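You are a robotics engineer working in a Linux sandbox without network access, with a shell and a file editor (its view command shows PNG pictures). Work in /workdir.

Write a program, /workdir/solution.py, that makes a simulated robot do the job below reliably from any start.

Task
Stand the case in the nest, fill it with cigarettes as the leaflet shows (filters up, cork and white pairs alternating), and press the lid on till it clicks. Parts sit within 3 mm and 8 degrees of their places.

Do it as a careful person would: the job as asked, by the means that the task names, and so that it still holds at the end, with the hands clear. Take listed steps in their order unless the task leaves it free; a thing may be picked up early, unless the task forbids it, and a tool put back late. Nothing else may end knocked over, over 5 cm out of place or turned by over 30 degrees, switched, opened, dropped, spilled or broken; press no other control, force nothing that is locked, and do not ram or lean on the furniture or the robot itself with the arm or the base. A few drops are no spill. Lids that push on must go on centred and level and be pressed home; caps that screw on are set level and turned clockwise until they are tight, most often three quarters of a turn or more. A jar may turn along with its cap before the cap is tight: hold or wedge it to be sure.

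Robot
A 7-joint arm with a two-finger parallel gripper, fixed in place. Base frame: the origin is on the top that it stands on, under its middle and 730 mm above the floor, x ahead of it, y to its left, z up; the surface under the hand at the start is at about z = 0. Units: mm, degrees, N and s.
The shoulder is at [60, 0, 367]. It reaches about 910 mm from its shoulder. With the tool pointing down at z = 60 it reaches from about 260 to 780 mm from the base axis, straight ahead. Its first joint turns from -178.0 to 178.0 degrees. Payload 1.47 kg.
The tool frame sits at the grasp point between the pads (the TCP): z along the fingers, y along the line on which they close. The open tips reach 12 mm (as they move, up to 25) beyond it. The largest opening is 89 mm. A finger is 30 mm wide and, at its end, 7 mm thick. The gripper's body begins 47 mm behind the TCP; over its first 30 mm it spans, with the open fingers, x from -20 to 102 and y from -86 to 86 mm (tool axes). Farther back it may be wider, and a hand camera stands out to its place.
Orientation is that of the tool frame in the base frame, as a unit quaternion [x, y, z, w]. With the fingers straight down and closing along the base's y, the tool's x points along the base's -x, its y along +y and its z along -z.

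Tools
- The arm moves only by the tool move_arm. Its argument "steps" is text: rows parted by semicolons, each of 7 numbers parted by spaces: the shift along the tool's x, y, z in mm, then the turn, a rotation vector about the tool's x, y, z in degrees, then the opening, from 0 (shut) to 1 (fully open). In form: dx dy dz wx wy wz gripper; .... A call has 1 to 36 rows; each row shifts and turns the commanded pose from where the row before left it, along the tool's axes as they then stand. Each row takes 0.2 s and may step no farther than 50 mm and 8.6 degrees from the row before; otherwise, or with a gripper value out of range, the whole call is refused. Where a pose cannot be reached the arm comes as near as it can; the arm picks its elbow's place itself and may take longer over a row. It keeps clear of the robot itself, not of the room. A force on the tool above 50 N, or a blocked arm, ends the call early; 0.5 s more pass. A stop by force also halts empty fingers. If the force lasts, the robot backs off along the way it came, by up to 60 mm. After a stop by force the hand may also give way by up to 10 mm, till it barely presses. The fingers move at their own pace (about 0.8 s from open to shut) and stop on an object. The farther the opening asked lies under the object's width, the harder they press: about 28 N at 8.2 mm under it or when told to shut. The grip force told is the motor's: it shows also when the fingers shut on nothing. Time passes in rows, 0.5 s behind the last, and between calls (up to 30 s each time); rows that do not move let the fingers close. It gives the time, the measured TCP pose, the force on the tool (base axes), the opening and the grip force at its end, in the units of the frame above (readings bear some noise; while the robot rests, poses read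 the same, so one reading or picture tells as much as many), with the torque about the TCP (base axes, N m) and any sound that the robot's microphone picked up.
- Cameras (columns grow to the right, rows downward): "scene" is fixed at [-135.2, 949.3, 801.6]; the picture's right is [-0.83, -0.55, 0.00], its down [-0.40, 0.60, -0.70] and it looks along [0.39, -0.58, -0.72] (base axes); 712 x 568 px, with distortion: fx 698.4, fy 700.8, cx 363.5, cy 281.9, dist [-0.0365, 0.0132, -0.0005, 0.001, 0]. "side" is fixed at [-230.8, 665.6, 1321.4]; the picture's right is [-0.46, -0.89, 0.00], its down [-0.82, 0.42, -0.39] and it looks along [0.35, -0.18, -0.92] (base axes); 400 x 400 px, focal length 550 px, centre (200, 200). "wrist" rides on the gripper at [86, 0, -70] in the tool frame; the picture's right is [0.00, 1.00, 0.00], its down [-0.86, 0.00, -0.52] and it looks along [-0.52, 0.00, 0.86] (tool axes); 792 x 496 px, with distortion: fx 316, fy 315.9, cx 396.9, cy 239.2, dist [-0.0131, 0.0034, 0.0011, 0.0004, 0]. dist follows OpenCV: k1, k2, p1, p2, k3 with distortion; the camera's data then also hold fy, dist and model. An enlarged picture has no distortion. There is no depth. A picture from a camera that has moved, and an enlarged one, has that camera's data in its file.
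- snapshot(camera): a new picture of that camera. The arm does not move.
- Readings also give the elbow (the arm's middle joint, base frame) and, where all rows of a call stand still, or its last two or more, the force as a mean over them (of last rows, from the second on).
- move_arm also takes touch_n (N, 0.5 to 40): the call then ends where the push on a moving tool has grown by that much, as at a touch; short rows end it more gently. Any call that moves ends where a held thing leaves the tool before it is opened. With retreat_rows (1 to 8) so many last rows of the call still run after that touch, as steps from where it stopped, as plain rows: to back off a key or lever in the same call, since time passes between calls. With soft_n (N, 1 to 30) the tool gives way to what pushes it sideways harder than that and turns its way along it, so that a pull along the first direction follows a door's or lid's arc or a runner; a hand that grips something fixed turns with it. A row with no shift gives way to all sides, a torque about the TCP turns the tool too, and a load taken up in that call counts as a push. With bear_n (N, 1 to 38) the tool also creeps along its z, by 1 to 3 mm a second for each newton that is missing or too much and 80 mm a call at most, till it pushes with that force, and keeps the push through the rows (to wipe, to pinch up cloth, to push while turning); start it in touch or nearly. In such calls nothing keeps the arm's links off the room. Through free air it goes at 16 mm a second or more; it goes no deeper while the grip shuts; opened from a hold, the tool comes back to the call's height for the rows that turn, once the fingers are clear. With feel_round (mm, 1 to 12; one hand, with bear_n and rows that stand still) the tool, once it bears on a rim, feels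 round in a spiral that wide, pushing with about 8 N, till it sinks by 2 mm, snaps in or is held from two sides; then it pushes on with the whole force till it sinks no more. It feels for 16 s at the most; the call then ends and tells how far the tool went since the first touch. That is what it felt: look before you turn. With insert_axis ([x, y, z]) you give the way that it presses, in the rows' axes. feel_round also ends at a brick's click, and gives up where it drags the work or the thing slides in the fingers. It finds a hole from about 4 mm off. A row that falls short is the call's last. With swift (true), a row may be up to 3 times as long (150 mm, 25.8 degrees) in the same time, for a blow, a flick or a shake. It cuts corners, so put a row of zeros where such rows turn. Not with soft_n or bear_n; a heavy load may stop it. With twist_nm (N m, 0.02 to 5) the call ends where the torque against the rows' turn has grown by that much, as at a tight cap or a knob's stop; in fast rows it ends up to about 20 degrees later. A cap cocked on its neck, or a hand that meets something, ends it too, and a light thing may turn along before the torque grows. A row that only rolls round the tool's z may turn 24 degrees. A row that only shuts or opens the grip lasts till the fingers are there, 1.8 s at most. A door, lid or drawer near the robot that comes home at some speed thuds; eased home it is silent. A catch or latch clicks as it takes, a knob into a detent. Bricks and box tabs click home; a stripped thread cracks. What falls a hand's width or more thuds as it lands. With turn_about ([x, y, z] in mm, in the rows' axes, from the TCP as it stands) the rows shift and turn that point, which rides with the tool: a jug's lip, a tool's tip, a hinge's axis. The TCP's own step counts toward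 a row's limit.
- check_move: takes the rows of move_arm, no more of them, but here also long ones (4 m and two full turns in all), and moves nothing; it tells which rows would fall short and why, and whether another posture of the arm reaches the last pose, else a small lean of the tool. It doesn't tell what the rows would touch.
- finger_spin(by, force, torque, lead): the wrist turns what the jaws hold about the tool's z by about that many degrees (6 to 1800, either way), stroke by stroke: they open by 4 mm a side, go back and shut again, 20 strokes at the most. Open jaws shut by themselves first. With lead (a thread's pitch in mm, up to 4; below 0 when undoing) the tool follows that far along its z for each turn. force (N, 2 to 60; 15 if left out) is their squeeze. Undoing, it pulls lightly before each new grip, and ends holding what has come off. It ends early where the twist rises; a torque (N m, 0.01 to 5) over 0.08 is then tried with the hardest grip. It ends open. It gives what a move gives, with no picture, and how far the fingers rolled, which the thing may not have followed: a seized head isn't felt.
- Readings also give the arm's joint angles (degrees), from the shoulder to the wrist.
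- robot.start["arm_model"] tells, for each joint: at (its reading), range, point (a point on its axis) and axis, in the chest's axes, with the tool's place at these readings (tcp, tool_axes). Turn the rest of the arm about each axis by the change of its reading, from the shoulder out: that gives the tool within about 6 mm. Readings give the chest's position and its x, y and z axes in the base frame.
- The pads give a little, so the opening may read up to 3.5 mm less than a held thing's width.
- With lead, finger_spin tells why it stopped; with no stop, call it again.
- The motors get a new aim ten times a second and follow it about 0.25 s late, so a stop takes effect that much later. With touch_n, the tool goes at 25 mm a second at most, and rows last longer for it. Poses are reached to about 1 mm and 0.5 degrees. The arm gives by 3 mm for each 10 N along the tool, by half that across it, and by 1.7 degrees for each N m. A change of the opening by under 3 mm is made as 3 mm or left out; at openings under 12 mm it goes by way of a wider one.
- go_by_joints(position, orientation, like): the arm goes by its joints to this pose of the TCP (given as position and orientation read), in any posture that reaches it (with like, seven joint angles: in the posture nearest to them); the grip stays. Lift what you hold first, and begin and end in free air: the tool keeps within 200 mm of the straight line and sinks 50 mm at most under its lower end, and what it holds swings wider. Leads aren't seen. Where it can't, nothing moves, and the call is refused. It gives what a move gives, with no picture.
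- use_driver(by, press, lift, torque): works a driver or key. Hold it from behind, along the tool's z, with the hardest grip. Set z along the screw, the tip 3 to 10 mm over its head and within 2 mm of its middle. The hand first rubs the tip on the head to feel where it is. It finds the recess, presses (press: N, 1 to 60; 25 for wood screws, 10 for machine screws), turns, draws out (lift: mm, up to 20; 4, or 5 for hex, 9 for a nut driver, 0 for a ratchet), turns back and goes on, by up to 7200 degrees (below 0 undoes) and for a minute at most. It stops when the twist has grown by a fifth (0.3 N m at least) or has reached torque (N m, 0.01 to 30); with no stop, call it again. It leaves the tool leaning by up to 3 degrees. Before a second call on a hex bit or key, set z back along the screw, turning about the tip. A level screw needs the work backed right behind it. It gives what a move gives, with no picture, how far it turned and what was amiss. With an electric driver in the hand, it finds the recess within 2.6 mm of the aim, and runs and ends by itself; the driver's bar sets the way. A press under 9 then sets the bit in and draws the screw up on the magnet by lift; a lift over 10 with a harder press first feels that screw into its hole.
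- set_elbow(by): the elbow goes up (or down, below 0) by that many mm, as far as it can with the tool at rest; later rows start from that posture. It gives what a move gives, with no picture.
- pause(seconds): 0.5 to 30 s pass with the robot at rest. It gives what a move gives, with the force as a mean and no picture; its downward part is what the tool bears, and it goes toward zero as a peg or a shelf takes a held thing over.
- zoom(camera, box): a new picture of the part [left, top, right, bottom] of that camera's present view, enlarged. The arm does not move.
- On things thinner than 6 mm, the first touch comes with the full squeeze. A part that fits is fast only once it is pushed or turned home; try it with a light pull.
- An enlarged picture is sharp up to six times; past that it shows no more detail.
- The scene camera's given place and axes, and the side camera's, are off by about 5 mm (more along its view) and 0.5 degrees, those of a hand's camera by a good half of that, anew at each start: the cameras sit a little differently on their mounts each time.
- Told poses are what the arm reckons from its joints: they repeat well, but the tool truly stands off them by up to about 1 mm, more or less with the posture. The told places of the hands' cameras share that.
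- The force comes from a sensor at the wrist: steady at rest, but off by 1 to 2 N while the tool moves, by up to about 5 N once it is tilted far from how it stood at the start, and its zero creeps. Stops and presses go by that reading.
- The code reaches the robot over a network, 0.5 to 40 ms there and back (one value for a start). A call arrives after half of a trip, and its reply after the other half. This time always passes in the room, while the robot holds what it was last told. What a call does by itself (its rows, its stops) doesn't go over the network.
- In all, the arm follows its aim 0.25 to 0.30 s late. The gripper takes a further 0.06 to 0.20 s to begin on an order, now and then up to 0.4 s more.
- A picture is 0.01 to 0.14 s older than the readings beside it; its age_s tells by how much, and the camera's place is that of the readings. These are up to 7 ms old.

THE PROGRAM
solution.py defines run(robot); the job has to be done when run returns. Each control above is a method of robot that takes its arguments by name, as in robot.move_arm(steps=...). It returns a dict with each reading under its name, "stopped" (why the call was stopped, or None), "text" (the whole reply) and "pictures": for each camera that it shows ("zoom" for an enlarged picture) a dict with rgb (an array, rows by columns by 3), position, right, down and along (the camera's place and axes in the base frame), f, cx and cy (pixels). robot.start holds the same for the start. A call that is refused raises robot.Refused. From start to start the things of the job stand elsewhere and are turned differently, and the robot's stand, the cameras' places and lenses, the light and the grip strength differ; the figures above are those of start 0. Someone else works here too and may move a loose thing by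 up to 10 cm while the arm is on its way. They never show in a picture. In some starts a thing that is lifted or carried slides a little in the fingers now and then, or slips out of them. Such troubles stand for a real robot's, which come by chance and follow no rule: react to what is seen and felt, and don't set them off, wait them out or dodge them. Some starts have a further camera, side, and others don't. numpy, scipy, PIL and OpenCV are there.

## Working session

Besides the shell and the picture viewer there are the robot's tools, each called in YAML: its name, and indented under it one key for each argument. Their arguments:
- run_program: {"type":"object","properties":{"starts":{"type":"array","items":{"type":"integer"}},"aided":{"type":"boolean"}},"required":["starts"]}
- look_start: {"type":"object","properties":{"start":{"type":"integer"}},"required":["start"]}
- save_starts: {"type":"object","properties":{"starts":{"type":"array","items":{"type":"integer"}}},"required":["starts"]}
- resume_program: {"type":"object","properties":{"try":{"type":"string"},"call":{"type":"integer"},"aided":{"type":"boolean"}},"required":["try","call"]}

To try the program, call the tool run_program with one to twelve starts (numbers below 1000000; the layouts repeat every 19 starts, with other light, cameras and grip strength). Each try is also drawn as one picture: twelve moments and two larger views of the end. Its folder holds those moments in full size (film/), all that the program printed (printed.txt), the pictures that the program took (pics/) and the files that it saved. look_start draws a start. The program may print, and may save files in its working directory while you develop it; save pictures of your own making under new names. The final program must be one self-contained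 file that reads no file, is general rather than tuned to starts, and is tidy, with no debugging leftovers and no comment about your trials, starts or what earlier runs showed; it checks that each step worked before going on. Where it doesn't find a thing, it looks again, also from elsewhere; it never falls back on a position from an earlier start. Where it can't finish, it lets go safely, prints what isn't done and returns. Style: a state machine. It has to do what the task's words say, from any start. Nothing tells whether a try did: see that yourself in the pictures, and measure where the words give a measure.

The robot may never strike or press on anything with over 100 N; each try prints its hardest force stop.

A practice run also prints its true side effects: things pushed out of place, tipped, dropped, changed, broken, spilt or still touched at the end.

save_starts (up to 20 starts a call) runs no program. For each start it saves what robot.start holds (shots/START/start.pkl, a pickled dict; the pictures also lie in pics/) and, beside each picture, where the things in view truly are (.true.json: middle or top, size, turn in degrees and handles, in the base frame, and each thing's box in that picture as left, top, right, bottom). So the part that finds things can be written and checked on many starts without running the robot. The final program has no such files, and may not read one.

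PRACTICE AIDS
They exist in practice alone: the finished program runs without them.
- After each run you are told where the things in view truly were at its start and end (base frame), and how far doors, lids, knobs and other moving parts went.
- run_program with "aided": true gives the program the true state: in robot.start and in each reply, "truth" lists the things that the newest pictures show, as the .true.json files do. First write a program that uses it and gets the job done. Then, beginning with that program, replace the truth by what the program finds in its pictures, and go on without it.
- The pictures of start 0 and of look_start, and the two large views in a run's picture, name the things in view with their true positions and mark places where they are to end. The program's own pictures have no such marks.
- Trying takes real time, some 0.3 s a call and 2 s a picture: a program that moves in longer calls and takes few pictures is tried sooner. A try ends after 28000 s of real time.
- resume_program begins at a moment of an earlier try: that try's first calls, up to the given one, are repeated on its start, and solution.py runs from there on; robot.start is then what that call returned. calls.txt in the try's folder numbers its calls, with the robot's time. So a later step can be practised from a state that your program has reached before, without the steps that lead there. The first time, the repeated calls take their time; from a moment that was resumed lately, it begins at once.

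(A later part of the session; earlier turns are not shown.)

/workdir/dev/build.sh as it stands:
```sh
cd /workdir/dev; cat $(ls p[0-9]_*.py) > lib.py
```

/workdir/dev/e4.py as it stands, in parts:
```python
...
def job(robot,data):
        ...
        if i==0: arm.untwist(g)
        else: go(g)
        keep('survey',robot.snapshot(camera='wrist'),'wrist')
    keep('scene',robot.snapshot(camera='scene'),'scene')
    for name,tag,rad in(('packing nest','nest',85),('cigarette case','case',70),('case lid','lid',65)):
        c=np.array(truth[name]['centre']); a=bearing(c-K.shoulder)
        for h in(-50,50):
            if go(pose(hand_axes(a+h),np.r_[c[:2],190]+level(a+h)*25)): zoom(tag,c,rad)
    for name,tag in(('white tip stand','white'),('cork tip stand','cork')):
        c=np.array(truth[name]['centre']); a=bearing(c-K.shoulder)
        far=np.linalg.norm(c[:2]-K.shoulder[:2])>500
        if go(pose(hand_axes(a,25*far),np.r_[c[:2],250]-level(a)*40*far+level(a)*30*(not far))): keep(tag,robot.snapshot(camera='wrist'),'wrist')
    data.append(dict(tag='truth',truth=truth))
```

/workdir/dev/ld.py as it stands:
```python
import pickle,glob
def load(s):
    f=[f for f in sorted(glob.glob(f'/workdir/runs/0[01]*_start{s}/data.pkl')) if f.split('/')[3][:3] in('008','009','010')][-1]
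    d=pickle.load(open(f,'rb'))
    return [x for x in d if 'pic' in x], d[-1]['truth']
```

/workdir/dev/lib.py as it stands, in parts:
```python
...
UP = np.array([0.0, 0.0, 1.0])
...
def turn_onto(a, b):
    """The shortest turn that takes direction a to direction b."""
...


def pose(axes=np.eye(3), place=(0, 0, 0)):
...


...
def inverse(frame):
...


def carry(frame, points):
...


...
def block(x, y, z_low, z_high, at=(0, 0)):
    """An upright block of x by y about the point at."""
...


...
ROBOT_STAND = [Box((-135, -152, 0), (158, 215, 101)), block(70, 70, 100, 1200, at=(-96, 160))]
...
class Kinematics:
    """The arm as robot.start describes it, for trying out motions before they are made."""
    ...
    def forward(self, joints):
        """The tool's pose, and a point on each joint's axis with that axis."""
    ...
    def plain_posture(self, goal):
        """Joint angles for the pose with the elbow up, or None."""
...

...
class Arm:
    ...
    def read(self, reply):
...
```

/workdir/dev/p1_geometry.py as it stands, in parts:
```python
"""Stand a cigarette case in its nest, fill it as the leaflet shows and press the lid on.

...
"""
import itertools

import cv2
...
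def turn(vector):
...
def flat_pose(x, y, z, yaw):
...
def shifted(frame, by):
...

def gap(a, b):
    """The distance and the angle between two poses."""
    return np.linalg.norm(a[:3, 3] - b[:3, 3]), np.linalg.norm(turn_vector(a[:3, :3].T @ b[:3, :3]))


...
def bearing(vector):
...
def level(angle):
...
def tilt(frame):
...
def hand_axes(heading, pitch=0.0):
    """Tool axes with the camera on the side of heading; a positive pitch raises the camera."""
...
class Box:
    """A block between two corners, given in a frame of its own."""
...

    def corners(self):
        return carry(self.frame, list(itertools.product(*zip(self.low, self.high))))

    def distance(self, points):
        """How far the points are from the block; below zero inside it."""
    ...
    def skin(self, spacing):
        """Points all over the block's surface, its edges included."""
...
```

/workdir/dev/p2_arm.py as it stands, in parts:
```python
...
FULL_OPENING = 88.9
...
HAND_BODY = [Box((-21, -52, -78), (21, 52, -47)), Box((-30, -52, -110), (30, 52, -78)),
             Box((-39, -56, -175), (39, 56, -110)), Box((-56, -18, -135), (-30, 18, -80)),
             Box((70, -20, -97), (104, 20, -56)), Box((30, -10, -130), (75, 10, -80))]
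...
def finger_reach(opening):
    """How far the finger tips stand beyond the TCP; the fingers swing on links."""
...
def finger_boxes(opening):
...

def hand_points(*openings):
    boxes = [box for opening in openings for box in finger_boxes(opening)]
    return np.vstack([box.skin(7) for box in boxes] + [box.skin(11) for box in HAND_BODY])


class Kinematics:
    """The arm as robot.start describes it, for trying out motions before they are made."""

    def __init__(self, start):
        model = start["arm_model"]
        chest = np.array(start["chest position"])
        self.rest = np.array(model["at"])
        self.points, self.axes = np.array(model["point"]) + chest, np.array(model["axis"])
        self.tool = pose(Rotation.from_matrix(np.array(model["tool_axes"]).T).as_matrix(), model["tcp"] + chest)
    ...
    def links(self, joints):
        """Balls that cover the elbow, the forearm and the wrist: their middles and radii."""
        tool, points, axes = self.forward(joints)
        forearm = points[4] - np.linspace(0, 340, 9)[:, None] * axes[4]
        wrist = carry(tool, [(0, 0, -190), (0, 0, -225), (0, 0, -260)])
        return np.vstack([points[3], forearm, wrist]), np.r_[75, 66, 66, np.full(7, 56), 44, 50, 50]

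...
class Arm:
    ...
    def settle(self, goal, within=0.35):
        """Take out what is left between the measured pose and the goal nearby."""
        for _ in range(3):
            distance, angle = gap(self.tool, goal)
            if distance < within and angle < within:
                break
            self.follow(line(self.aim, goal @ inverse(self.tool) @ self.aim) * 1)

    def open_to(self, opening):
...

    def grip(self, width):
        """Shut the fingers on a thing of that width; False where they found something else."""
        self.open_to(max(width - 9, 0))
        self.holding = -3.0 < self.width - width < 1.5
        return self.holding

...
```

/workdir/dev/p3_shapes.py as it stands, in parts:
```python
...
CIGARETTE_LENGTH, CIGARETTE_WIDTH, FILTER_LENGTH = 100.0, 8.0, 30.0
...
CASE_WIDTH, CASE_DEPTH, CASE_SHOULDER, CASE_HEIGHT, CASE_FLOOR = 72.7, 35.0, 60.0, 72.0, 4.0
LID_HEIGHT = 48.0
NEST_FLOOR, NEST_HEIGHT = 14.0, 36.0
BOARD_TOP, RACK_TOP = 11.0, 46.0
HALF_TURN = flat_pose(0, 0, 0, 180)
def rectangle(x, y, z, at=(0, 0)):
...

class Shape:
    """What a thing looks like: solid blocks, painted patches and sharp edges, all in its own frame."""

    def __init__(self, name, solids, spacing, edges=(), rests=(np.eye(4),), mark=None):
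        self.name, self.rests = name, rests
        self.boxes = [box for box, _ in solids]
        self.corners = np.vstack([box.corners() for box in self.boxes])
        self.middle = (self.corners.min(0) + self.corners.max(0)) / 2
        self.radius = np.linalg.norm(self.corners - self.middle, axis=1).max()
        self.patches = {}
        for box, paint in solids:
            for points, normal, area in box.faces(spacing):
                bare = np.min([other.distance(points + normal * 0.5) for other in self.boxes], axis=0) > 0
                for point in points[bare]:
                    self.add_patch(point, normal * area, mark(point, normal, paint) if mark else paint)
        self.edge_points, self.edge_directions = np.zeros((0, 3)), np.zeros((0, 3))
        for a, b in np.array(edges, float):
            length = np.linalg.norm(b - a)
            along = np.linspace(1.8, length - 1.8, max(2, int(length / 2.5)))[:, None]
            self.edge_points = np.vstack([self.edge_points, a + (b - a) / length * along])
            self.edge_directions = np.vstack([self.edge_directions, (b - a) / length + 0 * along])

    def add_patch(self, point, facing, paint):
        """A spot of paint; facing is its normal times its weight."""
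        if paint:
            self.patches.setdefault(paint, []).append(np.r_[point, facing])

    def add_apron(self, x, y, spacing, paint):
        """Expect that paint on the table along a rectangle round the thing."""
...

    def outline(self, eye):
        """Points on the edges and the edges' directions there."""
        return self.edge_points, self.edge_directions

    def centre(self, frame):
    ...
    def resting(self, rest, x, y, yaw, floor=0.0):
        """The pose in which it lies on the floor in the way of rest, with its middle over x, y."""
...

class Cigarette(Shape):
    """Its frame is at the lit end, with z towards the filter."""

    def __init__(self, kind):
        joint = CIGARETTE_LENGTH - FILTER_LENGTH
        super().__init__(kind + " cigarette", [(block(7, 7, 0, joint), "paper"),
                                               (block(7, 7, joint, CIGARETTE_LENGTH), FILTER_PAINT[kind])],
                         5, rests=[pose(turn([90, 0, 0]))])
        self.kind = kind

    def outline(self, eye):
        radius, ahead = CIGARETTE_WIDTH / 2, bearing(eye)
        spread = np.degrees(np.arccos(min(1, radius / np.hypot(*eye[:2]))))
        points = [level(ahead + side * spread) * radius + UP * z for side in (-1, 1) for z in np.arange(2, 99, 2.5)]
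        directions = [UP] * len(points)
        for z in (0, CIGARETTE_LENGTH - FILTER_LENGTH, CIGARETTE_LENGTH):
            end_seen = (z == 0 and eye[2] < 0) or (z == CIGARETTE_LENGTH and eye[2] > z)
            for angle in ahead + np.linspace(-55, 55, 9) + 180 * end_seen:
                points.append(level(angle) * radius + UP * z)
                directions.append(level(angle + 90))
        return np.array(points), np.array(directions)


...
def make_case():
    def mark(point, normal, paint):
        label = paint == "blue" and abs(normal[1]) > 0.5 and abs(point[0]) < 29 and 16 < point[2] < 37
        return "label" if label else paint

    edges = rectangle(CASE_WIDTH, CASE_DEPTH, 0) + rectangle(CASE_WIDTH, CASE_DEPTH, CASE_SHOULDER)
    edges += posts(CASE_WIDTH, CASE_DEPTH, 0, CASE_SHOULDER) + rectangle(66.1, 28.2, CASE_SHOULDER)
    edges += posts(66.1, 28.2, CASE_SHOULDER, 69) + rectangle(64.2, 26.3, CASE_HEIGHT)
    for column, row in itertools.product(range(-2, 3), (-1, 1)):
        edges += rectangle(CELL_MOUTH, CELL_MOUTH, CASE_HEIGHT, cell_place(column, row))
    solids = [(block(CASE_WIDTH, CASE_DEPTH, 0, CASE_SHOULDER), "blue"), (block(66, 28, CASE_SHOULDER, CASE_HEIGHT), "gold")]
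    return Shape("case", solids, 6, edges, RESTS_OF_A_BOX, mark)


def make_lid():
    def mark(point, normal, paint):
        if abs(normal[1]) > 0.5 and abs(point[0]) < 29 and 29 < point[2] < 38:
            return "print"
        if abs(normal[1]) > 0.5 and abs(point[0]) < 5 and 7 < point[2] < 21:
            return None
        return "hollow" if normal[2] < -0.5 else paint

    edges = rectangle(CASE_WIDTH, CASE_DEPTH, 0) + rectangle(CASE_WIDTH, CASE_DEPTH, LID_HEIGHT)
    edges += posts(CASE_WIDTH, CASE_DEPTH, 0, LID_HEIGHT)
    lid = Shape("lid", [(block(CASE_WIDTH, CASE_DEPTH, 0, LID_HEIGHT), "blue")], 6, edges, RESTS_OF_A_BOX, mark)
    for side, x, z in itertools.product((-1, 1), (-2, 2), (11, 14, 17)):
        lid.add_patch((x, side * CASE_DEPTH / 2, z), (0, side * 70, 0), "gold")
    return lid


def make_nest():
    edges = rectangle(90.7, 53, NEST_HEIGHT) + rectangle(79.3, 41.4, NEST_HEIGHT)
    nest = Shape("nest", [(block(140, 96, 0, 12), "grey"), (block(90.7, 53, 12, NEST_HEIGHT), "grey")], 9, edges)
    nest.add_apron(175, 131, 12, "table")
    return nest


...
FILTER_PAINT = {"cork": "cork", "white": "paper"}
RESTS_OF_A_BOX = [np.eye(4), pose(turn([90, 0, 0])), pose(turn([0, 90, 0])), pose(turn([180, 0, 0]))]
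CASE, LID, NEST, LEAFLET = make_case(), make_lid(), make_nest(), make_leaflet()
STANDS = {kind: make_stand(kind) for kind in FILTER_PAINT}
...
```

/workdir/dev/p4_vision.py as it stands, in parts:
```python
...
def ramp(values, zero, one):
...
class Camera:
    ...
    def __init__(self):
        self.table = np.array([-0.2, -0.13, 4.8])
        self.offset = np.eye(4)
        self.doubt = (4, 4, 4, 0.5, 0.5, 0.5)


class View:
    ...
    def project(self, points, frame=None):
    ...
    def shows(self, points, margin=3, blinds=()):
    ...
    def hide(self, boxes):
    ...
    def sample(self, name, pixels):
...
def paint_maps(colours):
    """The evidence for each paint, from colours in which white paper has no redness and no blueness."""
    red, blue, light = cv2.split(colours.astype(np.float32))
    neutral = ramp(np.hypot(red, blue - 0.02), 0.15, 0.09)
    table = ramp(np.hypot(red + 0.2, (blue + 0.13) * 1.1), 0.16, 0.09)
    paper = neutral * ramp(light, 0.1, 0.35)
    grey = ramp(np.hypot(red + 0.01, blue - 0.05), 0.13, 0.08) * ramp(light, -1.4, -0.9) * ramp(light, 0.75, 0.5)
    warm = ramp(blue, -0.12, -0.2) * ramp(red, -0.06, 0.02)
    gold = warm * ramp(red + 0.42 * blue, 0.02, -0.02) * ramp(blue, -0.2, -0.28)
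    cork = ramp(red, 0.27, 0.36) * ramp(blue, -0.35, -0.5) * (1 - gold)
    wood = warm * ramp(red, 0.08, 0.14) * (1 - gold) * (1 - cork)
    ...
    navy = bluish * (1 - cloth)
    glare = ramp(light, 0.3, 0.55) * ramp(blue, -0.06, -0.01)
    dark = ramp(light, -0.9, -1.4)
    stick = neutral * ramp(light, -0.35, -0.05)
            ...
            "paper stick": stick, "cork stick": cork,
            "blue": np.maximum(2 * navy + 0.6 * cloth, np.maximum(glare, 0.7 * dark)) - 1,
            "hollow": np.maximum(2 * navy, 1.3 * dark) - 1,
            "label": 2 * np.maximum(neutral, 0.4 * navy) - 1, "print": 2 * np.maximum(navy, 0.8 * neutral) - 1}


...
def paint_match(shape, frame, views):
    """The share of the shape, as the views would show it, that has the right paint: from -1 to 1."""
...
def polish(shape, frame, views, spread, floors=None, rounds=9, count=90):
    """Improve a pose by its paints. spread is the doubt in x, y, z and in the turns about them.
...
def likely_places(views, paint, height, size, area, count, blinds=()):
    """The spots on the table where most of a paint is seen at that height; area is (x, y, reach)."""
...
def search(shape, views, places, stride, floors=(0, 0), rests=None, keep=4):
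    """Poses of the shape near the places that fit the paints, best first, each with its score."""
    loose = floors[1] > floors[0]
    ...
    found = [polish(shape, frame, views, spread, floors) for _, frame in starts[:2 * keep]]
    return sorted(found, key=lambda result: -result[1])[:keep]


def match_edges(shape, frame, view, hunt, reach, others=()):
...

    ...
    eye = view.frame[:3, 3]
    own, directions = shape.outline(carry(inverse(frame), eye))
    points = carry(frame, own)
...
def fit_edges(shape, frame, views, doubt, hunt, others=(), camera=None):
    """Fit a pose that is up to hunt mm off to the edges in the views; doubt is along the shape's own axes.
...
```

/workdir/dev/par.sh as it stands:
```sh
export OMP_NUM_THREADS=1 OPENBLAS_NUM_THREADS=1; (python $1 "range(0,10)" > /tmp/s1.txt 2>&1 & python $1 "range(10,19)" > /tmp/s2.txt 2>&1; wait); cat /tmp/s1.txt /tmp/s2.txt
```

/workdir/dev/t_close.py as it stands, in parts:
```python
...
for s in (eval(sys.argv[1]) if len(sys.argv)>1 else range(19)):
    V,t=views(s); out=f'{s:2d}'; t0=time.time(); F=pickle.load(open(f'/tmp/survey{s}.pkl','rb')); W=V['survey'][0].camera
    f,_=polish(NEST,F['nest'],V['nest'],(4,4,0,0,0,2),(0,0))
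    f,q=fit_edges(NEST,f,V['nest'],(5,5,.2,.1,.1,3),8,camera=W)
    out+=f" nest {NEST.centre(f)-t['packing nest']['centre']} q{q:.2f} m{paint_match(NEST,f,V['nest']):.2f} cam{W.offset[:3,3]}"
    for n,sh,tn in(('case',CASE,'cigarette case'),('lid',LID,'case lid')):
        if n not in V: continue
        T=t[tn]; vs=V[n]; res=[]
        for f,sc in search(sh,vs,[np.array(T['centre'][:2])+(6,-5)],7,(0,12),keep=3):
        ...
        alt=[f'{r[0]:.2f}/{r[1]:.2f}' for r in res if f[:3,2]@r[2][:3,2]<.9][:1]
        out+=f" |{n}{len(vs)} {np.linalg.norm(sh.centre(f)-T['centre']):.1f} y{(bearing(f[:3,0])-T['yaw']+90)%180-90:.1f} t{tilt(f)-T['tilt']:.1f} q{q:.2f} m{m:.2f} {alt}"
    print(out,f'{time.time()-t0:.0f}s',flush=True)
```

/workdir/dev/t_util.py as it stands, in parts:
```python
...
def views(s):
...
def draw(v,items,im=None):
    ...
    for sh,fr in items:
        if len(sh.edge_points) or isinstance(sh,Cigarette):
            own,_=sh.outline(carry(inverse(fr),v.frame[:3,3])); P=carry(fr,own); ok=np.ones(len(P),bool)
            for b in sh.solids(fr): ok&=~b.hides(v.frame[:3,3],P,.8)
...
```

View /tmp/m.jpg

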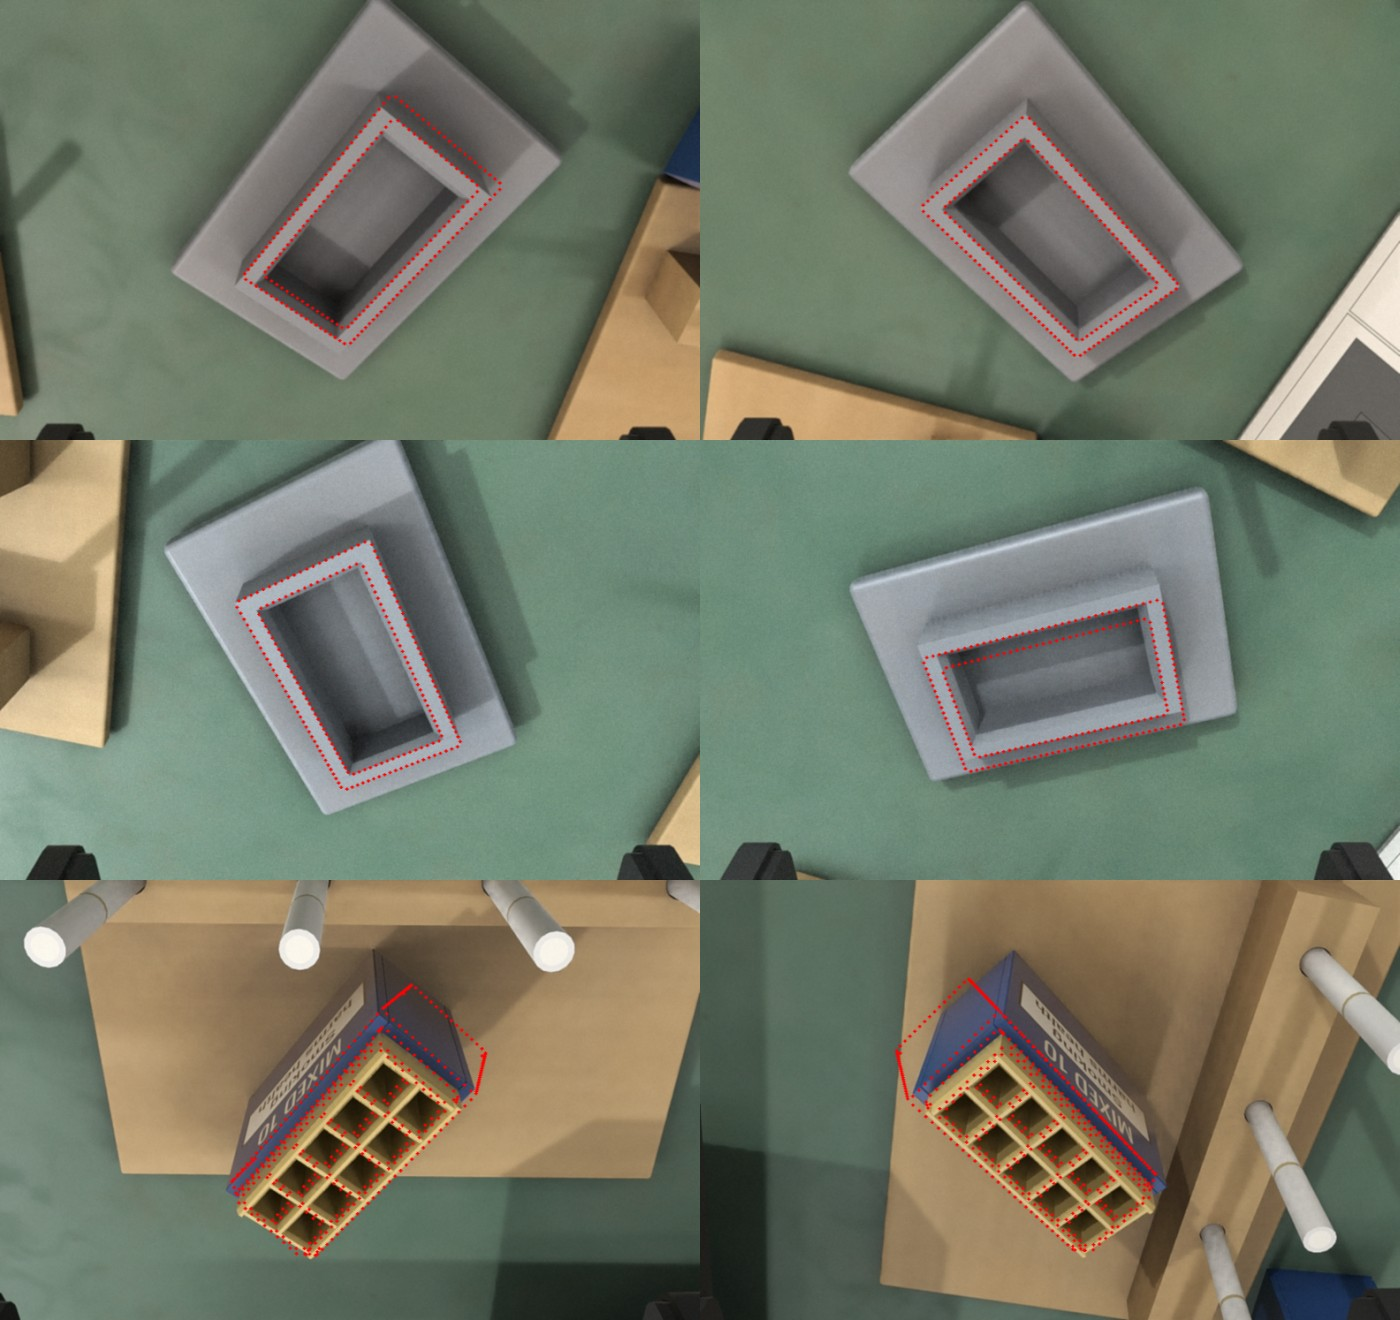

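```bash
cd /workdir/dev; python - <<'E'
s=open('p3_shapes.py').read()
a=s.index('        self.edge_points, self.edge_directions = np.zeros'); b=s.index('    def add_patch')
s=s[:a]+'''        self.sharp_edges = self.all_edges = points_along(edges)

'''+s[b:]
s=s.replace('''    def outline(self, eye):
        """Points on the edges and the edges' directions there."""
        return self.edge_points, self.edge_directions
''','''    def outline(self, eye, rough):
        """Points on the edges, and the edges' directions there; rounded edges serve for a rough fit only."""
        return np.hsplit(self.all_edges if rough else self.sharp_edges, 2)
''')
s=s.replace("    def outline(self, eye):\n        radius","    def outline(self, eye, rough):\n        radius")
s=s.replace('''class Shape:''','''def points_along(edges):
    """Rows of a point and a direction, spread along straight edges."""
    rows = []
    for a, b in np.array(edges, float):
        length = np.linalg.norm(b - a)
        rows += [np.r_[a + (b - a) / length * along, (b - a) / length]
                 for along in np.linspace(1.8, length - 1.8, max(2, int(length / 2.5)))]
    return np.array(rows).reshape(-1, 6)


class Shape:''')
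s=s.replace('''    nest.add_apron(175''','''    nest.all_edges = points_along(edges + rectangle(139.4, 95.4, 11.5))
    nest.add_apron(175''')
s=s.replace("block(140, 96, 0, 12), \"grey\"), (block(90.7, 53, 12,","block(140, 96, 0, 12), \"grey\"), (block(90.7, 53, 12,")
open('p3_shapes.py','w').write(s)
s=open('p4_vision.py').read()
s=s.replace("shape.outline(carry(inverse(frame), eye))","shape.outline(carry(inverse(frame), eye), hunt > 0)")
s=s.replace("self.doubt = (4, 4, 4, 0.5","self.doubt = (4, 4, 7, 0.5")
s=s.replace('''    glare = ramp(light, 0.3, 0.55) * ramp(blue, -0.06, -0.01)
''','''    sheen = ramp(blue, -0.16, -0.06) * (1 - table) * (1 - cloth)
''')
s=s.replace('''np.maximum(2 * navy + 0.6 * cloth, np.maximum(glare, 0.7 * dark)) - 1,''','''np.maximum(2 * navy + 0.6 * cloth, np.maximum(1.3 * sheen, 0.9 * dark)) - 1,
            "navy or gold": 2 * np.maximum(navy, gold) - 1,''')
s=s.replace('''2 * np.maximum(neutral, 0.4 * navy) - 1, "print": 2 * np.maximum(navy, 0.8 * neutral) - 1}''','''2 * np.maximum(neutral, 0.45 * (1 - table)) - 1, "print": 2 * np.maximum(navy, 0.7 * sheen) - 1}''')
s+='''

def identify(shape, views, places, stride, others=()):
    """The pose of a case or lid near the places that fits close views best, with its share of good edges."""
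    fits = []
    for frame, _ in search(shape, views, places, stride, (0, BOARD_TOP + 1), keep=3):
        rest = max(shape.rests, key=lambda rest: abs(rest[2, :3] @ frame[2, :3]) + 0.1 * rest[2, 2] * frame[2, 2])
        flat = pose(turn_onto(frame[:3, :3] @ rest[2, :3] * np.sign(rest[2, :3] @ frame[2, :3]), UP) @ frame[:3, :3])
        starts = [shape.resting(flat, *shape.centre(frame)[:2], 0, floor) for floor in (0, BOARD_TOP)]
        starts = [polish(shape, start, views, (3, 3, 0, 0, 0, 3), rounds=5)[0] for start in starts]
        for start in [frame] + starts:
            fitted, share = fit_edges(shape, start, views, (5, 5, 5, 8, 8, 8), 5, others)
            fitted, share = fit_edges(shape, fitted, views, (5, 5, 5, 8, 8, 8), 2, others)
            fits.append((share + paint_match(shape, fitted, views), fitted, share))
    return max(fits, key=lambda fit: fit[0])[1:]
'''
open('p4_vision.py','w').write(s)
t=open('t_close.py').read()
a=t.index("        T=t[tn]; vs"); b=t.index("        out+=f\" |{n}")
t=t[:a]+"        T=t[tn]; vs=V[n]; f,q=identify(sh,vs,[np.array(T['centre'][:2])+(6,-5)],7); m=paint_match(sh,f,vs); alt=''\n"+t[b:]
open('t_close.py','w').write(t)
t=open('t_util.py').read().replace("len(sh.edge_points)","len(sh.sharp_edges)").replace("v.frame[:3,3])); P=","v.frame[:3,3]),False); P=")
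open('t_util.py','w').write(t)
E
sh build.sh; sh par.sh t_close.py
```

```text
 0 nest [-0.51 -0.36  0.  ] q0.99 m0.93 cam[ 2.42 -0.39  0.91] |case2 1.0 y0.3 t0.0 q0.82 m0.67  |lid2 0.7 y0.0 t-0.7 q0.80 m0.88  4s
 1 nest [ 0.71  1.08 -0.  ] q1.00 m0.98 cam[-1.02  0.01 -1.44] |case2 2.0 y-0.8 t0.1 q0.94 m0.76  |lid2 1.3 y-0.4 t-1.0 q0.79 m0.90  3s
 2 nest [-1.33  1.17  0.  ] q1.00 m0.99 cam[ 0.92 -3.45 -0.5 ] |case2 1.0 y-0.0 t0.4 q0.79 m0.70  |lid2 0.7 y0.4 t-1.2 q0.59 m1.02  3s
 3 nest [ 0.11 -0.01 -0.  ] q1.00 m0.99 cam[-1.58  1.37  0.96] |lid2 0.9 y0.1 t-0.9 q0.67 m0.80  1s
 4 nest [-0.17  0.29 -0.  ] q0.99 m0.98 cam[-2.94 -0.28 -2.4 ] |case2 0.7 y-0.2 t0.7 q0.70 m0.72  |lid2 1.1 y-0.4 t0.2 q0.65 m0.93  3s
 5 nest [-0.41 -0.66 -0.01] q0.98 m0.97 cam[-1.23  3.22 -4.48] |case2 1.6 y0.6 t0.1 q0.80 m0.81  |lid2 1.2 y0.3 t-0.1 q0.77 m0.91  3s
 6 nest [ 0.06  0.67 -0.  ] q0.98 m0.92 cam[-1.23  0.65 -1.3 ] |case2 0.5 y0.3 t1.6 q0.73 m0.93  |lid2 1.4 y0.5 t-0.6 q0.83 m0.93  3s
 7 nest [-0.91 -0.24 -0.  ] q0.97 m0.98 cam[ 1.45 -0.62 -6.77] |lid2 1.3 y0.8 t-1.4 q0.72 m0.98  1s
 8 nest [ 0.48 -0.34 -0.  ] q1.00 m0.98 cam[ 1.21  1.63 -0.59] |case2 0.1 y0.5 t-0.1 q0.76 m0.88  |lid2 1.0 y-0.4 t-0.7 q0.88 m0.79  3s
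 9 nest [ 0.04 -0.76 -0.  ] q1.00 m0.98 cam[-2.36  1.33 -0.33] |lid2 0.9 y0.4 t0.2 q0.88 m0.78  1s
10 nest [-0.26 -0.69 -0.  ] q0.95 m0.98 cam[ 1.08  0.71 -1.75] |case2 0.9 y0.3 t0.2 q0.91 m0.76  |lid2 0.6 y-0.4 t-0.1 q0.96 m0.81  3s
11 nest [-0.59  0.25  0.  ] q1.00 m0.99 cam[ 2.58 -3.39 -2.88] |case2 2.0 y0.6 t0.4 q0.82 m0.70  |lid2 1.2 y-0.1 t-0.4 q0.80 m1.03  3s
12 nest [-1.48 -0.98 -0.01] q1.00 m0.98 cam[-0.9  -0.52 -9.28] |case2 0.7 y-0.5 t0.1 q0.72 m0.91  |lid2 1.1 y-0.7 t-0.9 q0.89 m0.98  3s
13 nest [-0.2   0.28 -0.01] q1.00 m0.98 cam[-1.21 -0.38 -8.42] |case2 1.3 y0.7 t0.1 q0.90 m0.86  |lid2 0.9 y0.1 t0.1 q0.83 m1.01  3s
14 nest [ 2.2   1.58 -0.  ] q1.00 m0.97 cam[-0.1   0.14 -2.  ] |case2 1.8 y0.5 t0.3 q0.84 m0.80  |lid2 2.1 y1.0 t0.1 q0.93 m0.72  3s
15 nest [-0.16  0.08 -0.  ] q1.00 m0.98 cam[ 0.39 -0.97 -5.12] |case2 0.5 y-0.1 t0.0 q0.94 m0.85  2s
16 nest [ 0.24 -0.06 -0.01] q0.99 m0.98 cam[-1.11  1.23 -8.87] |case2 0.7 y0.3 t0.3 q0.79 m0.80  |lid2 0.7 y-0.1 t0.6 q0.78 m1.01  3s
17 nest [ 0.67  0.21 -0.  ] q1.00 m0.99 cam[-0.43 -0.8  -3.67] 0s
18 nest [-0.19 -1.19 -0.  ] q0.99 m0.95 cam[-1.13  1.   -2.56] 0s
```

```bash
cd /workdir/dev; cat > p5_bench.py <<'E'


# ---------------------------------------------------------------- the bench


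class Thing:
    """A thing of the job, with its pose as last seen; sure is cleared when that pose is in doubt."""

    def __init__(self, shape, frame, sure=True):
        self.shape, self.frame, self.sure = shape, frame, sure

    @property
    def centre(self):
        return self.shape.centre(self.frame)

    def solids(self):
        return self.shape.solids(self.frame)


class Ground:
    """A map of the table top: how far round each spot it is bare, and how high other things are heaped."""

    def __init__(self, views, known):
        ticks = np.arange(-950, 951, 10.0)
        self.grid = np.stack(np.meshgrid(ticks, ticks, [0.0], indexing="ij"), -1)[:, :, 0]
        witnesses = votes = 0
        for view in views:
            shown = view.shows(self.grid, blinds=[box.grown(6) for box in known])
            witnesses, votes = witnesses + shown, votes + shown * (view.sample("table", view.project(self.grid)) > 0)
        self.bare = 10 * cv2.distanceTransform(np.uint8(votes > 0), cv2.DIST_L2, 3)
        heaped = cv2.morphologyEx(np.uint8((witnesses > 0) & (votes == 0)), cv2.MORPH_OPEN, np.ones((3, 3)))
        self.heap = np.minimum(20 * cv2.distanceTransform(heaped, cv2.DIST_L2, 3), 55)

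    def depth(self, points):
        """How deep the points reach into a heap."""
        cells = np.clip(np.round((points[:, :2] + 950) / 10).astype(int), 0, len(self.heap) - 1)
        return max(0, (self.heap[cells[:, 0], cells[:, 1]] - points[:, 2]).max())


class Bench:
    """All that is known about the things round the robot, and which of them is in the fingers."""

    def __init__(self):
        self.things, self.cigarettes, self.stands = [], [], []
        self.leaflet = self.nest = self.case = self.lid = self.ground = None
        self.held = self.grip = None

    def add(self, shape, frame, sure=True):
        self.things.append(Thing(shape, frame, sure))
        return self.things[-1]

    def obstacles(self, *ignored):
        standing = [thing for thing in self.things if thing is not self.held and thing not in ignored]
        return ROBOT_STAND + [box for thing in standing for box in thing.solids()]

    def screens(self):
        """The blocks that are tall enough to hide a thing altogether."""
        return ROBOT_STAND + [box.grown(12) for box in self.leaflet.solids()]

    def free_spots(self, shoulder, thing, count=3):
        """Bare places within easy reach where the thing can be set down."""
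        grid = self.ground.grid.reshape(-1, 3)
        radius = np.linalg.norm(grid[:, :2] - shoulder[:2], axis=1)
        grid, radius, bare = (values[(radius > 330) & (radius < 640)] for values in (grid, radius, self.ground.bare.ravel()))
        room = np.min([box.distance(grid) for box in self.obstacles(thing)] + [bare + 10], axis=0)
        merit = np.minimum(room, 120) - 0.2 * np.abs(radius - 480) - 0.03 * np.linalg.norm(grid - self.nest.centre, axis=1)
        merit[room < thing.shape.radius + 12] = -np.inf
        spots = []
        while len(spots) < count and merit.max() > -np.inf:
            spots.append(grid[merit.argmax()])
            merit[np.linalg.norm(grid - spots[-1], axis=1) < 80] = -np.inf
        return spots


def find_stands(views, area):
    """The poses of the two stands, by kind; empty where they are not both seen."""
    places = likely_places(views, "wood", 15, 150, area, 4)
    found = [[search(shape, views, [place], 14, keep=2)[0] for place in places] for shape in STANDS.values()]
    pairs = [pair for pair in itertools.product(*found) if gap(pair[0][0], pair[1][0])[0] > 150]
    best = max(pairs, key=lambda pair: pair[0][1] + pair[1][1], default=())
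    stands = {kind: frame for kind, (frame, _) in zip(STANDS, best) if paint_match(STANDS[kind], frame, views) > 0.42}
    return stands if len(stands) == len(STANDS) else {}


def find_leaflet(views, area):
    places = [place + 45 * np.array(corner) for place in likely_places(views, "paper", 100, 250, area, 2)
              for corner in itertools.product((-1, 1), repeat=2)]
    found = [frame for frame, _ in search(LEAFLET, views, places, 28, keep=3) if paint_match(LEAFLET, frame, views) > 0.45]
    return found[0] if found else None


def suggest(shape, views, area, blinds):
    """Rough poses of a loose thing, one for each place where the views may show it; the best come first."""
    paint, height, size = shape.telltale
    found = [search(shape, views, [place], 11, shape.floors, keep=1)[0]
             for place in likely_places(views, paint, height, size, area, 8, blinds)]
    distinct = []
    for frame, _ in sorted(found, key=lambda result: -result[1]):
        apart = all(np.linalg.norm(shape.centre(frame) - shape.centre(other)) > 25 for other in distinct)
        if apart and paint_match(shape, frame, views) > 0.15:
            distinct.append(frame)
    return distinct
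E
python - <<'E'
s=open('p1_geometry.py').read()
s=s.replace('''    def corners(self):
''','''    def grown(self, by):
        return Box(self.low - by, self.high + by, self.frame)

    def bounds(self):
        """The lowest and the highest corner of the upright block that just holds it."""
        middle, half = carry(self.frame, self.middle), np.abs(self.frame[:3, :3]) @ self.half
        return middle - half, middle + half

    def corners(self):
''')
open('p1_geometry.py','w').write(s)
s=open('p3_shapes.py').read()
s=s.replace('''    def __init__(self, name, solids, spacing, edges=(), rests=(np.eye(4),), mark=None):
        self.name, self.rests = name, rests
''','''    rests = [np.eye(4)]
    floors = (0, 0)
    telltale = None

    def __init__(self, name, solids, spacing, edges=(), mark=None):
        self.name = name
''')
s=s.replace('''class Cigarette(Shape):
    """Its frame is at the lit end, with z towards the filter."""

''','''class Packet(Shape):
    """The case or its lid. The frame is in the middle of the lower end, with x along the width."""

    rests = [np.eye(4), pose(turn([90, 0, 0])), pose(turn([0, 90, 0])), pose(turn([180, 0, 0]))]
    floors = (0, BOARD_TOP + 1)
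    telltale = ("navy or gold", 35, 55)


class Cigarette(Shape):
    """Its frame is at the lit end, with z towards the filter."""

    rests = [pose(turn([90, 0, 0]))]
    floors = (0, NEST_FLOOR)
    telltale = ("paper stick", 8, 40)

''')
s=s.replace('''FILTER_PAINT[kind])],
                         5, rests=[pose(turn([90, 0, 0]))])''','''FILTER_PAINT[kind])], 5)''')
s=s.replace('Shape("case", solids, 6, edges, RESTS_OF_A_BOX, mark)','Packet("case", solids, 6, edges, mark)')
s=s.replace('lid = Shape("lid", [(block(CASE_WIDTH, CASE_DEPTH, 0, LID_HEIGHT), "blue")], 6, edges, RESTS_OF_A_BOX, mark)','lid = Packet("lid", [(block(CASE_WIDTH, CASE_DEPTH, 0, LID_HEIGHT), "blue")], 6, edges, mark)')
s=s.replace('''RESTS_OF_A_BOX = [np.eye(4), pose(turn([90, 0, 0])), pose(turn([0, 90, 0])), pose(turn([180, 0, 0]))]
''','')
s=s.replace('''    nest.add_apron(175''','''    nest.telltale = ("grey", 20, 100)
    nest.add_apron(175''')
open('p3_shapes.py','w').write(s)
s=open('p4_vision.py').read()
s=s.replace("    return sorted(found, key=lambda result: -result[1])[:keep]","    return sorted(found, key=lambda result: -result[1])[:keep]")
open('p4_vision.py','w').write(s)
E
cat > t_survey.py <<'E'
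from t_util import *
import time,sys,pickle
for s in (eval(sys.argv[1]) if len(sys.argv)>1 else range(19)):
    V,t=views(s); vs=V['survey']+V['scene']; t0=time.time(); area=(250,150,800); out=f'{s:2d}'; F={}
    for v in vs: v.hide(ROBOT_STAND)
    def rep(name,sh,found,tn,sym):
        global out
        T=t[tn]; D=[np.linalg.norm((sh.centre(fr)-T['centre'])[:3 if name in('case','lid') else 2]) for fr in found]; k=int(np.argmin(D)); fr=F[name]=found[k]
        e=(bearing(fr[:3,0])-T['yaw']+sym/2)%sym-sym/2
        out+=f" |{name} {'#%d'%k if k else ''} {D[k]:.0f} {e:.0f} "+(f"t{tilt(fr)-T['tilt']:.0f} " if name in('case','lid') else '')+'m'+'/'.join(f"{paint_match(sh,f,vs):.2f}" for f in found[:3])
    st=find_stands(vs,area)
    if not st: print(s,'no stands'); continue
    rep('cork',STANDS['cork'],[st['cork']],'cork tip stand',180); rep('white',STANDS['white'],[st['white']],'white tip stand',360)
    mid=(F['cork'][:2,3]+F['white'][:2,3])/2
    rep('leaf',LEAFLET,[find_leaflet(vs,(*mid,450))],'case leaflet',360)
    area=(*mid,550); bl=[b.grown(12) for b in LEAFLET.solids(F['leaf'])]
    rep('nest',NEST,suggest(NEST,vs,area,bl),'packing nest',180)
    bl+=NEST.solids(F['nest'])
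    rep('case',CASE,suggest(CASE,vs,area,bl),'cigarette case',180)
    for v in vs: v.hide(CASE.solids(F['case']))
    rep('lid',LID,suggest(LID,vs,area,bl),'case lid',180)
    print(out,f'{time.time()-t0:.0f}s',flush=True)
    pickle.dump(F,open(f'/tmp/survey{s}.pkl','wb'))
E
sh build.sh; sh par.sh t_survey.py
```

```text
 0 |cork  4 0 m0.78 |white  7 0 m0.62 |leaf  7 0 m0.68 |nest  6 0 m0.90/0.55/0.55 |case  7 -1 t8 m0.45/0.48/0.36 |lid  3 -2 t-0 m0.71/0.68/0.37 14s
 1 |cork  6 -0 m0.81 |white  2 -0 m0.60 |leaf  3 0 m0.65 |nest  3 -0 m0.92/0.47/0.25 |case  5 -2 t2 m0.51/0.65 |lid  8 1 t-69 m0.84/0.36/0.21 13s
2 no stands
 3 |cork  1 0 m0.77 |white  1 -2 m0.55 |leaf  3 0 m0.65 |nest  5 1 m0.89/0.42 |case  5 -0 t1 m0.70/0.38 |lid  3 -2 t-22 m0.69 14s
 4 |cork  3 -0 m0.82 |white  2 -1 m0.67 |leaf  7 1 m0.68 |nest  1 0 m0.96/0.46 |case  7 -3 t5 m0.31/0.32/0.28 |lid  6 5 t13 m0.58/0.30/0.18 14s
 5 |cork  4 -0 m0.79 |white  4 -0 m0.65 |leaf  3 2 m0.64 |nest  2 0 m0.93/0.72 |case #1 20 23 t90 m0.42/0.18 |lid  10 1 t-1 m0.70/0.36/0.36 15s
 6 |cork  5 0 m0.82 |white  2 -0 m0.78 |leaf  2 1 m0.69 |nest  5 1 m0.89/0.32/0.44 |case  6 0 t9 m0.90/0.62/0.23 |lid  5 2 t-5 m0.75/0.24/0.17 14s
 7 |cork  4 0 m0.76 |white  3 1 m0.54 |leaf  3 0 m0.68 |nest  5 -0 m0.90/0.53 |case  5 -2 t6 m0.43/0.49/0.23 |lid  5 -0 t1 m0.62/0.39/0.36 14s
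 8 |cork  5 -0 m0.81 |white  1 2 m0.71 |leaf  5 2 m0.66 |nest  6 0 m0.95/0.23 |case  3 1 t0 m0.80/0.58/0.28 |lid  5 -0 t5 m0.65/0.31/0.22 13s
 9 |cork  2 0 m0.80 |white  2 1 m0.55 |leaf  5 1 m0.72 |nest  4 1 m0.96/0.22/0.52 |case  1 -1 t-3 m0.65/0.44/0.17 |lid  9 1 t-0 m0.69/0.31/0.25 13s
10 |cork  1 0 m0.79 |white  5 0 m0.68 |leaf  4 1 m0.77 |nest  3 0 m0.97/0.44/0.35 |case  4 1 t0 m0.59/0.41/0.39 |lid  4 -0 t-86 m0.71/0.54 14s
11 |cork  7 0 m0.80 |white  6 0 m0.58 |leaf  8 0 m0.74 |nest  5 -1 m0.94/0.44/0.23 |case  4 1 t1 m0.54/0.35/0.27 |lid  5 -3 t-103 m0.74/0.38/0.36 14s
12 |cork  4 -0 m0.78 |white  2 0 m0.75 |leaf  11 -0 m0.73 |nest  5 1 m0.92 |case  4 0 t8 m0.74/0.39/0.35 |lid  3 2 t5 m0.67/0.48/0.36 14s
13 |cork  3 0 m0.77 |white  3 -0 m0.72 |leaf  8 2 m0.68 |nest  4 -1 m0.92/0.33 |case  1 2 t1 m0.53/0.31/0.20 |lid  1 1 t0 m0.73/0.34/0.38 15s
14 |cork  3 1 m0.81 |white  2 1 m0.53 |leaf  5 0 m0.71 |nest  3 -1 m0.90/0.25 |case  1 1 t1 m0.45/0.43/0.21 |lid  1 -1 t5 m0.66/0.34/0.29 14s
15 |cork  2 0 m0.77 |white  1 -1 m0.53 |leaf  3 -0 m0.71 |nest  3 0 m0.91 |case  3 -0 t1 m0.61/0.49/0.30 |lid  8 -4 t-10 m0.70/0.29/0.31 14s
16 |cork  1 -0 m0.65 |white  3 -0 m0.66 |leaf  15 -0 m0.61 |nest  2 -1 m0.77/0.26/0.59 |case #1 117 10 t165 m0.26/0.23/0.18 |lid  5 -0 t-5 m0.55/0.29 13s
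17 |cork  4 -0 m0.73 |white  2 0 m0.68 |leaf  3 1 m0.59 |nest  1 0 m0.91/0.24 |case #2 12 -0 t-1 m0.55/0.40/0.65 |lid  6 -3 t-78 m0.73/0.40/0.36 13s
18 |cork  5 1 m0.77 |white  2 -1 m0.61 |leaf  3 0 m0.67 |nest  2 0 m0.94/0.21/0.17 |case  3 0 t-1 m0.70/0.49/0.23 |lid  4 -4 t6 m0.71/0.32/0.33 13s
```

```bash
cd /workdir/dev; python - <<'E'
s=open('p5_bench.py').read()
s=s.replace('''def find_stands(views, area):''','''def around(place, by):
    return [place + by * np.array(corner) for corner in itertools.product((-1, 1), repeat=2)]


def find_stands(views, area):''')
s=s.replace("search(shape, views, [place], 14, keep=2)[0]","search(shape, views, around(place, 20), 14, keep=2)[0]")
s=s.replace('''    places = [place + 45 * np.array(corner) for place in likely_places(views, "paper", 100, 250, area, 2)
              for corner in itertools.product((-1, 1), repeat=2)]
''','''    places = [near for place in likely_places(views, "paper", 100, 250, area, 2) for near in around(place, 45)]
''')
open('p5_bench.py','w').write(s)
s=open('p2_arm.py').read()
a=s.index('def hand_points'); b=s.index('class Kinematics')
s=s[:a]+'''def hand_boxes(opening):
    return finger_boxes(opening) + HAND_BODY


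def skin_balls(boxes, spacing, radius):
    """Rows of x, y, z and a radius: balls that cover the blocks' surfaces."""
    points = np.vstack([box.skin(spacing) for box in boxes])
    return np.c_[points, np.full(len(points), radius)]


def carry_balls(frame, balls):
    return np.c_[carry(frame, balls[:, :3]), balls[:, 3]]


@functools.cache
def hand_balls(opening):
    return np.vstack([skin_balls(finger_boxes(opening), 7, 0), skin_balls(HAND_BODY, 12, 5)])


'''+s[b:]
s=s.replace('''        """Balls that cover the elbow, the forearm and the wrist: their middles and radii."""''','''        """Balls that cover the elbow, the forearm and the wrist."""''')
s=s.replace("return np.vstack([points[3], forearm, wrist]), np.r_[75, 66, 66, np.full(7, 56), 44, 50, 50]","return np.c_[np.vstack([points[3], forearm, wrist]), np.r_[75, 66, 66, np.full(7, 56), 44, 50, 50]]")
s=s.replace("self.aim) * 1)","self.aim))")
s=s.replace('''    def grip(self, width):
        """Shut the fingers on a thing of that width; False where they found something else."""
        self.open_to(max(width - 9, 0))
''','''    def grip(self, width, squeeze):
        """Shut the fingers on a thing of that width; False where they found something else."""
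        self.open_to(width - squeeze)
''')
s=s.replace("self.holding = -3.0 < self.width - width < 1.5","self.holding = -min(3.5, squeeze - 1) < self.width - width < 1.5")
open('p2_arm.py','w').write(s)
s=open('p1_geometry.py').read()
s=s.replace("import itertools\n","import functools\nimport itertools\n")
open('p1_geometry.py','w').write(s)
s=open('p3_shapes.py').read()
s=s.replace('''    telltale = ("navy or gold", 35, 55)
''','''    telltale = ("navy or gold", 35, 55)
    twins = [np.eye(4), HALF_TURN]
    squeeze = 9

    def grasps(self):
        """The ways to take it by two opposite faces of its blue part."""
        body = self.boxes[0]
        for axis, side, angle, depth in itertools.product(range(3), (-1, 1), range(0, 360, 15), (17, 25, 32)):
            across = np.eye(3)[axis] * side
            ahead = turn(across * angle) @ np.eye(3)[axis - 1]
            tips = body.middle + ahead * (depth - (body.half / np.maximum(np.abs(ahead), 1e-6)).min())
            tips[axis], width = self.middle[axis], np.ptp(self.corners[:, axis])
            merit = (0, 0, -6)[axis] - abs(depth - 25) / 5
            yield Grasp(np.c_[np.cross(across, ahead), across, ahead], tips, width, min(width + 20, FULL_OPENING), merit)
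''')
s=s.replace('''    telltale = ("paper stick", 8, 40)

''','''    telltale = ("paper stick", 8, 40)
    twins = [flat_pose(0, 0, 0, angle) for angle in range(0, 360, 15)]
    squeeze = 3

''')
s=s.replace('''    def outline(self, eye, rough):
        radius''','''    def grasps(self):
        """The ways to take it by its filter: from the end, or with a corner of the fingers from the side."""
        for twin, pitch in itertools.product(self.twins, (0, 10, 20, 30, 45, 60, 75, 90, -15, -30, -45, -60, -90)):
            axes = twin[:3, :3] @ hand_axes(0, pitch)
            sine = abs(np.sin(np.radians(pitch)))
            for beyond in (8, 2.5):
                back = max(0, 15 * np.sqrt(1 - sine ** 2) * sine - beyond) / max(sine, 0.1)
                tips = UP * (CIGARETTE_LENGTH - 18) - axes[:, 2] * back * (beyond < 8)
                yield Grasp(axes, tips, CIGARETTE_WIDTH, 24, beyond / 4)

    def outline(self, eye, rough):
        radius''')
s=s.replace('''def points_along(edges):''','''class Grasp:
    """A way to hold a thing: the tool's axes and the middle of the finger tips, in the thing's frame."""

    def __init__(self, axes, tips, width, opening, merit):
        self.tool = pose(axes, tips - axes[:, 2] * finger_reach(width))
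        self.width, self.opening, self.merit = width, opening, merit


def points_along(edges):''')
open('p3_shapes.py','w').write(s)
E
```

```text
(no output)
```

```bash
cd /workdir/dev; python - <<'E'
s=open('p3_shapes.py').read()
a=s.index('''        """The ways to take it by its filter'''); b=s.index("    def outline(self, eye, rough):\n        radius")
s=s[:a]+'''        """The ways to take it by its filter: from the end, or from the side with a corner of the fingers."""
        for twin in self.twins:
            for pitch in (0, 10, 20, 30, 45, -15, -30):
                yield Grasp(twin[:3, :3] @ hand_axes(0, pitch), UP * (CIGARETTE_LENGTH - 18), CIGARETTE_WIDTH, 24, 0)
            for pitch, beyond in itertools.product((35, 45, 55, 90), (3.2, 1.7)):
                axes = twin[:3, :3] @ hand_axes(0, pitch)
                corner = carry(twin, (beyond, 0, CIGARETTE_LENGTH - 12))
                yield Grasp(axes, corner - 15 * axes[:, 0], CIGARETTE_WIDTH, 24, 2 * beyond - 14)

    def squared(self, frame):
        """The same pose, rolled so that its y axis is level."""
        return pose(turn([0, 0, bearing(frame[:3, 2])]) @ turn([0, tilt(frame), 0]), frame[:3, 3])

'''+s[b:]
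open('p3_shapes.py','w').write(s)
s=open('p1_geometry.py').read()
s=s.replace("    def bounds(self):","    @functools.cached_property\n    def bounds(self):")
s=s.replace('''def gap(a, b):''','''def raised(frame, by):
    return shifted(frame, UP * by)


def backed(tool, by):
    return shifted(tool, -tool[:3, 2] * by)


def gap(a, b):''')
open('p1_geometry.py','w').write(s)
E
sh build.sh; cat > /tmp/a.py <<'E'
import sys; sys.path.insert(0,'/workdir/dev')
from t_util import *
import pickle,glob,time
f=glob.glob('/workdir/shots/*/start.pkl')[0]; st=pickle.load(open(f,'rb')); K=Kinematics(st); print(st.keys(), st['arm_model']['range'])
tool,P,A=K.forward(K.rest); print(carry(inverse(tool),P)); print({k:(v if k!='rgb' else 0) for k,v in st['pictures']['wrist'].items()})
rng=np.random.default_rng(0); R=[]
t0=time.time()
for i in range(3000):
    r=rng.uniform(200,850); lean=rng.uniform(0,65); ld=rng.uniform(-180,180); h=rng.uniform(-140,140)
    T=pose(turn(level(ld-90)*lean)@hand_axes(h),(60+r,0,rng.uniform(30,250)))
    q=K.plain_posture(T); d=np.linalg.norm(T[:3,3]-300*T[:3,2]-K.shoulder); R.append((d,q is not None))
R=np.array(R); print((time.time()-t0)/3000)
for d in range(100,800,25): m=(R[:,0]>d)&(R[:,0]<d+25); print(d,m.sum(),round(R[m,1].mean(),2) if m.any() else '',end=' | ')
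E
python /tmp/a.py
```

```text
dict_keys(['stopped', 'text', 'clock', 'position', 'orientation', 'contact_force', 'moment', 'width', 'gripper_force', 'joint angles', 'elbow', 'chest position', 'chest axes', 'pictures', 'arm_model']) [[-175.0, 175.0], [-116.0, 118.0], [-175.0, 175.0], [-3.0, 181.0], [-175.0, 175.0], [-95.0, 178.0], [-175.0, 175.0]]
[[ 118.39 -399.61  -92.96]
 [ 118.39 -399.61  -92.96]
 [ 131.24 -429.26 -384.25]
 [ 116.33 -379.27 -389.97]
 [  22.53  -72.55 -246.87]
 [  22.53  -72.55 -246.87]
 [  -0.03   -0.03 -149.8 ]]
{'position': array([ 92.3, 399.2, 344.2]), 'right': array([-0.,  1., -0.]), 'down': array([0.86, 0.  , 0.52]), 'along': array([ 0.52, -0.  , -0.86]), 'f': 316.0, 'cx': 396.9, 'cy': 239.2, 'fy': 315.9, 'dist': array([-0.01,  0.  ,  0.  ,  0.  ,  0.  ]), 'model': 'radial', 'age_s': 0.046, 'rgb': 0}
0.0015954243342081705
100 17 0.0 | 125 23 0.0 | 150 36 0.03 | 175 36 0.06 | 200 59 0.19 | 225 68 0.35 | 250 65 0.6 | 275 70 0.56 | 300 91 0.63 | 325 88 0.74 | 350 110 0.67 | 375 103 0.74 | 400 123 0.83 | 425 114 0.79 | 450 117 0.84 | 475 123 0.85 | 500 127 0.8 | 525 117 0.84 | 550 142 0.87 | 575 129 0.91 | 600 103 0.92 | 625 115 0.95 | 650 111 0.99 | 675 90 0.99 | 700 118 0.75 | 725 96 0.27 | 750 86 0.0 | 775 73 0.0 | 
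```

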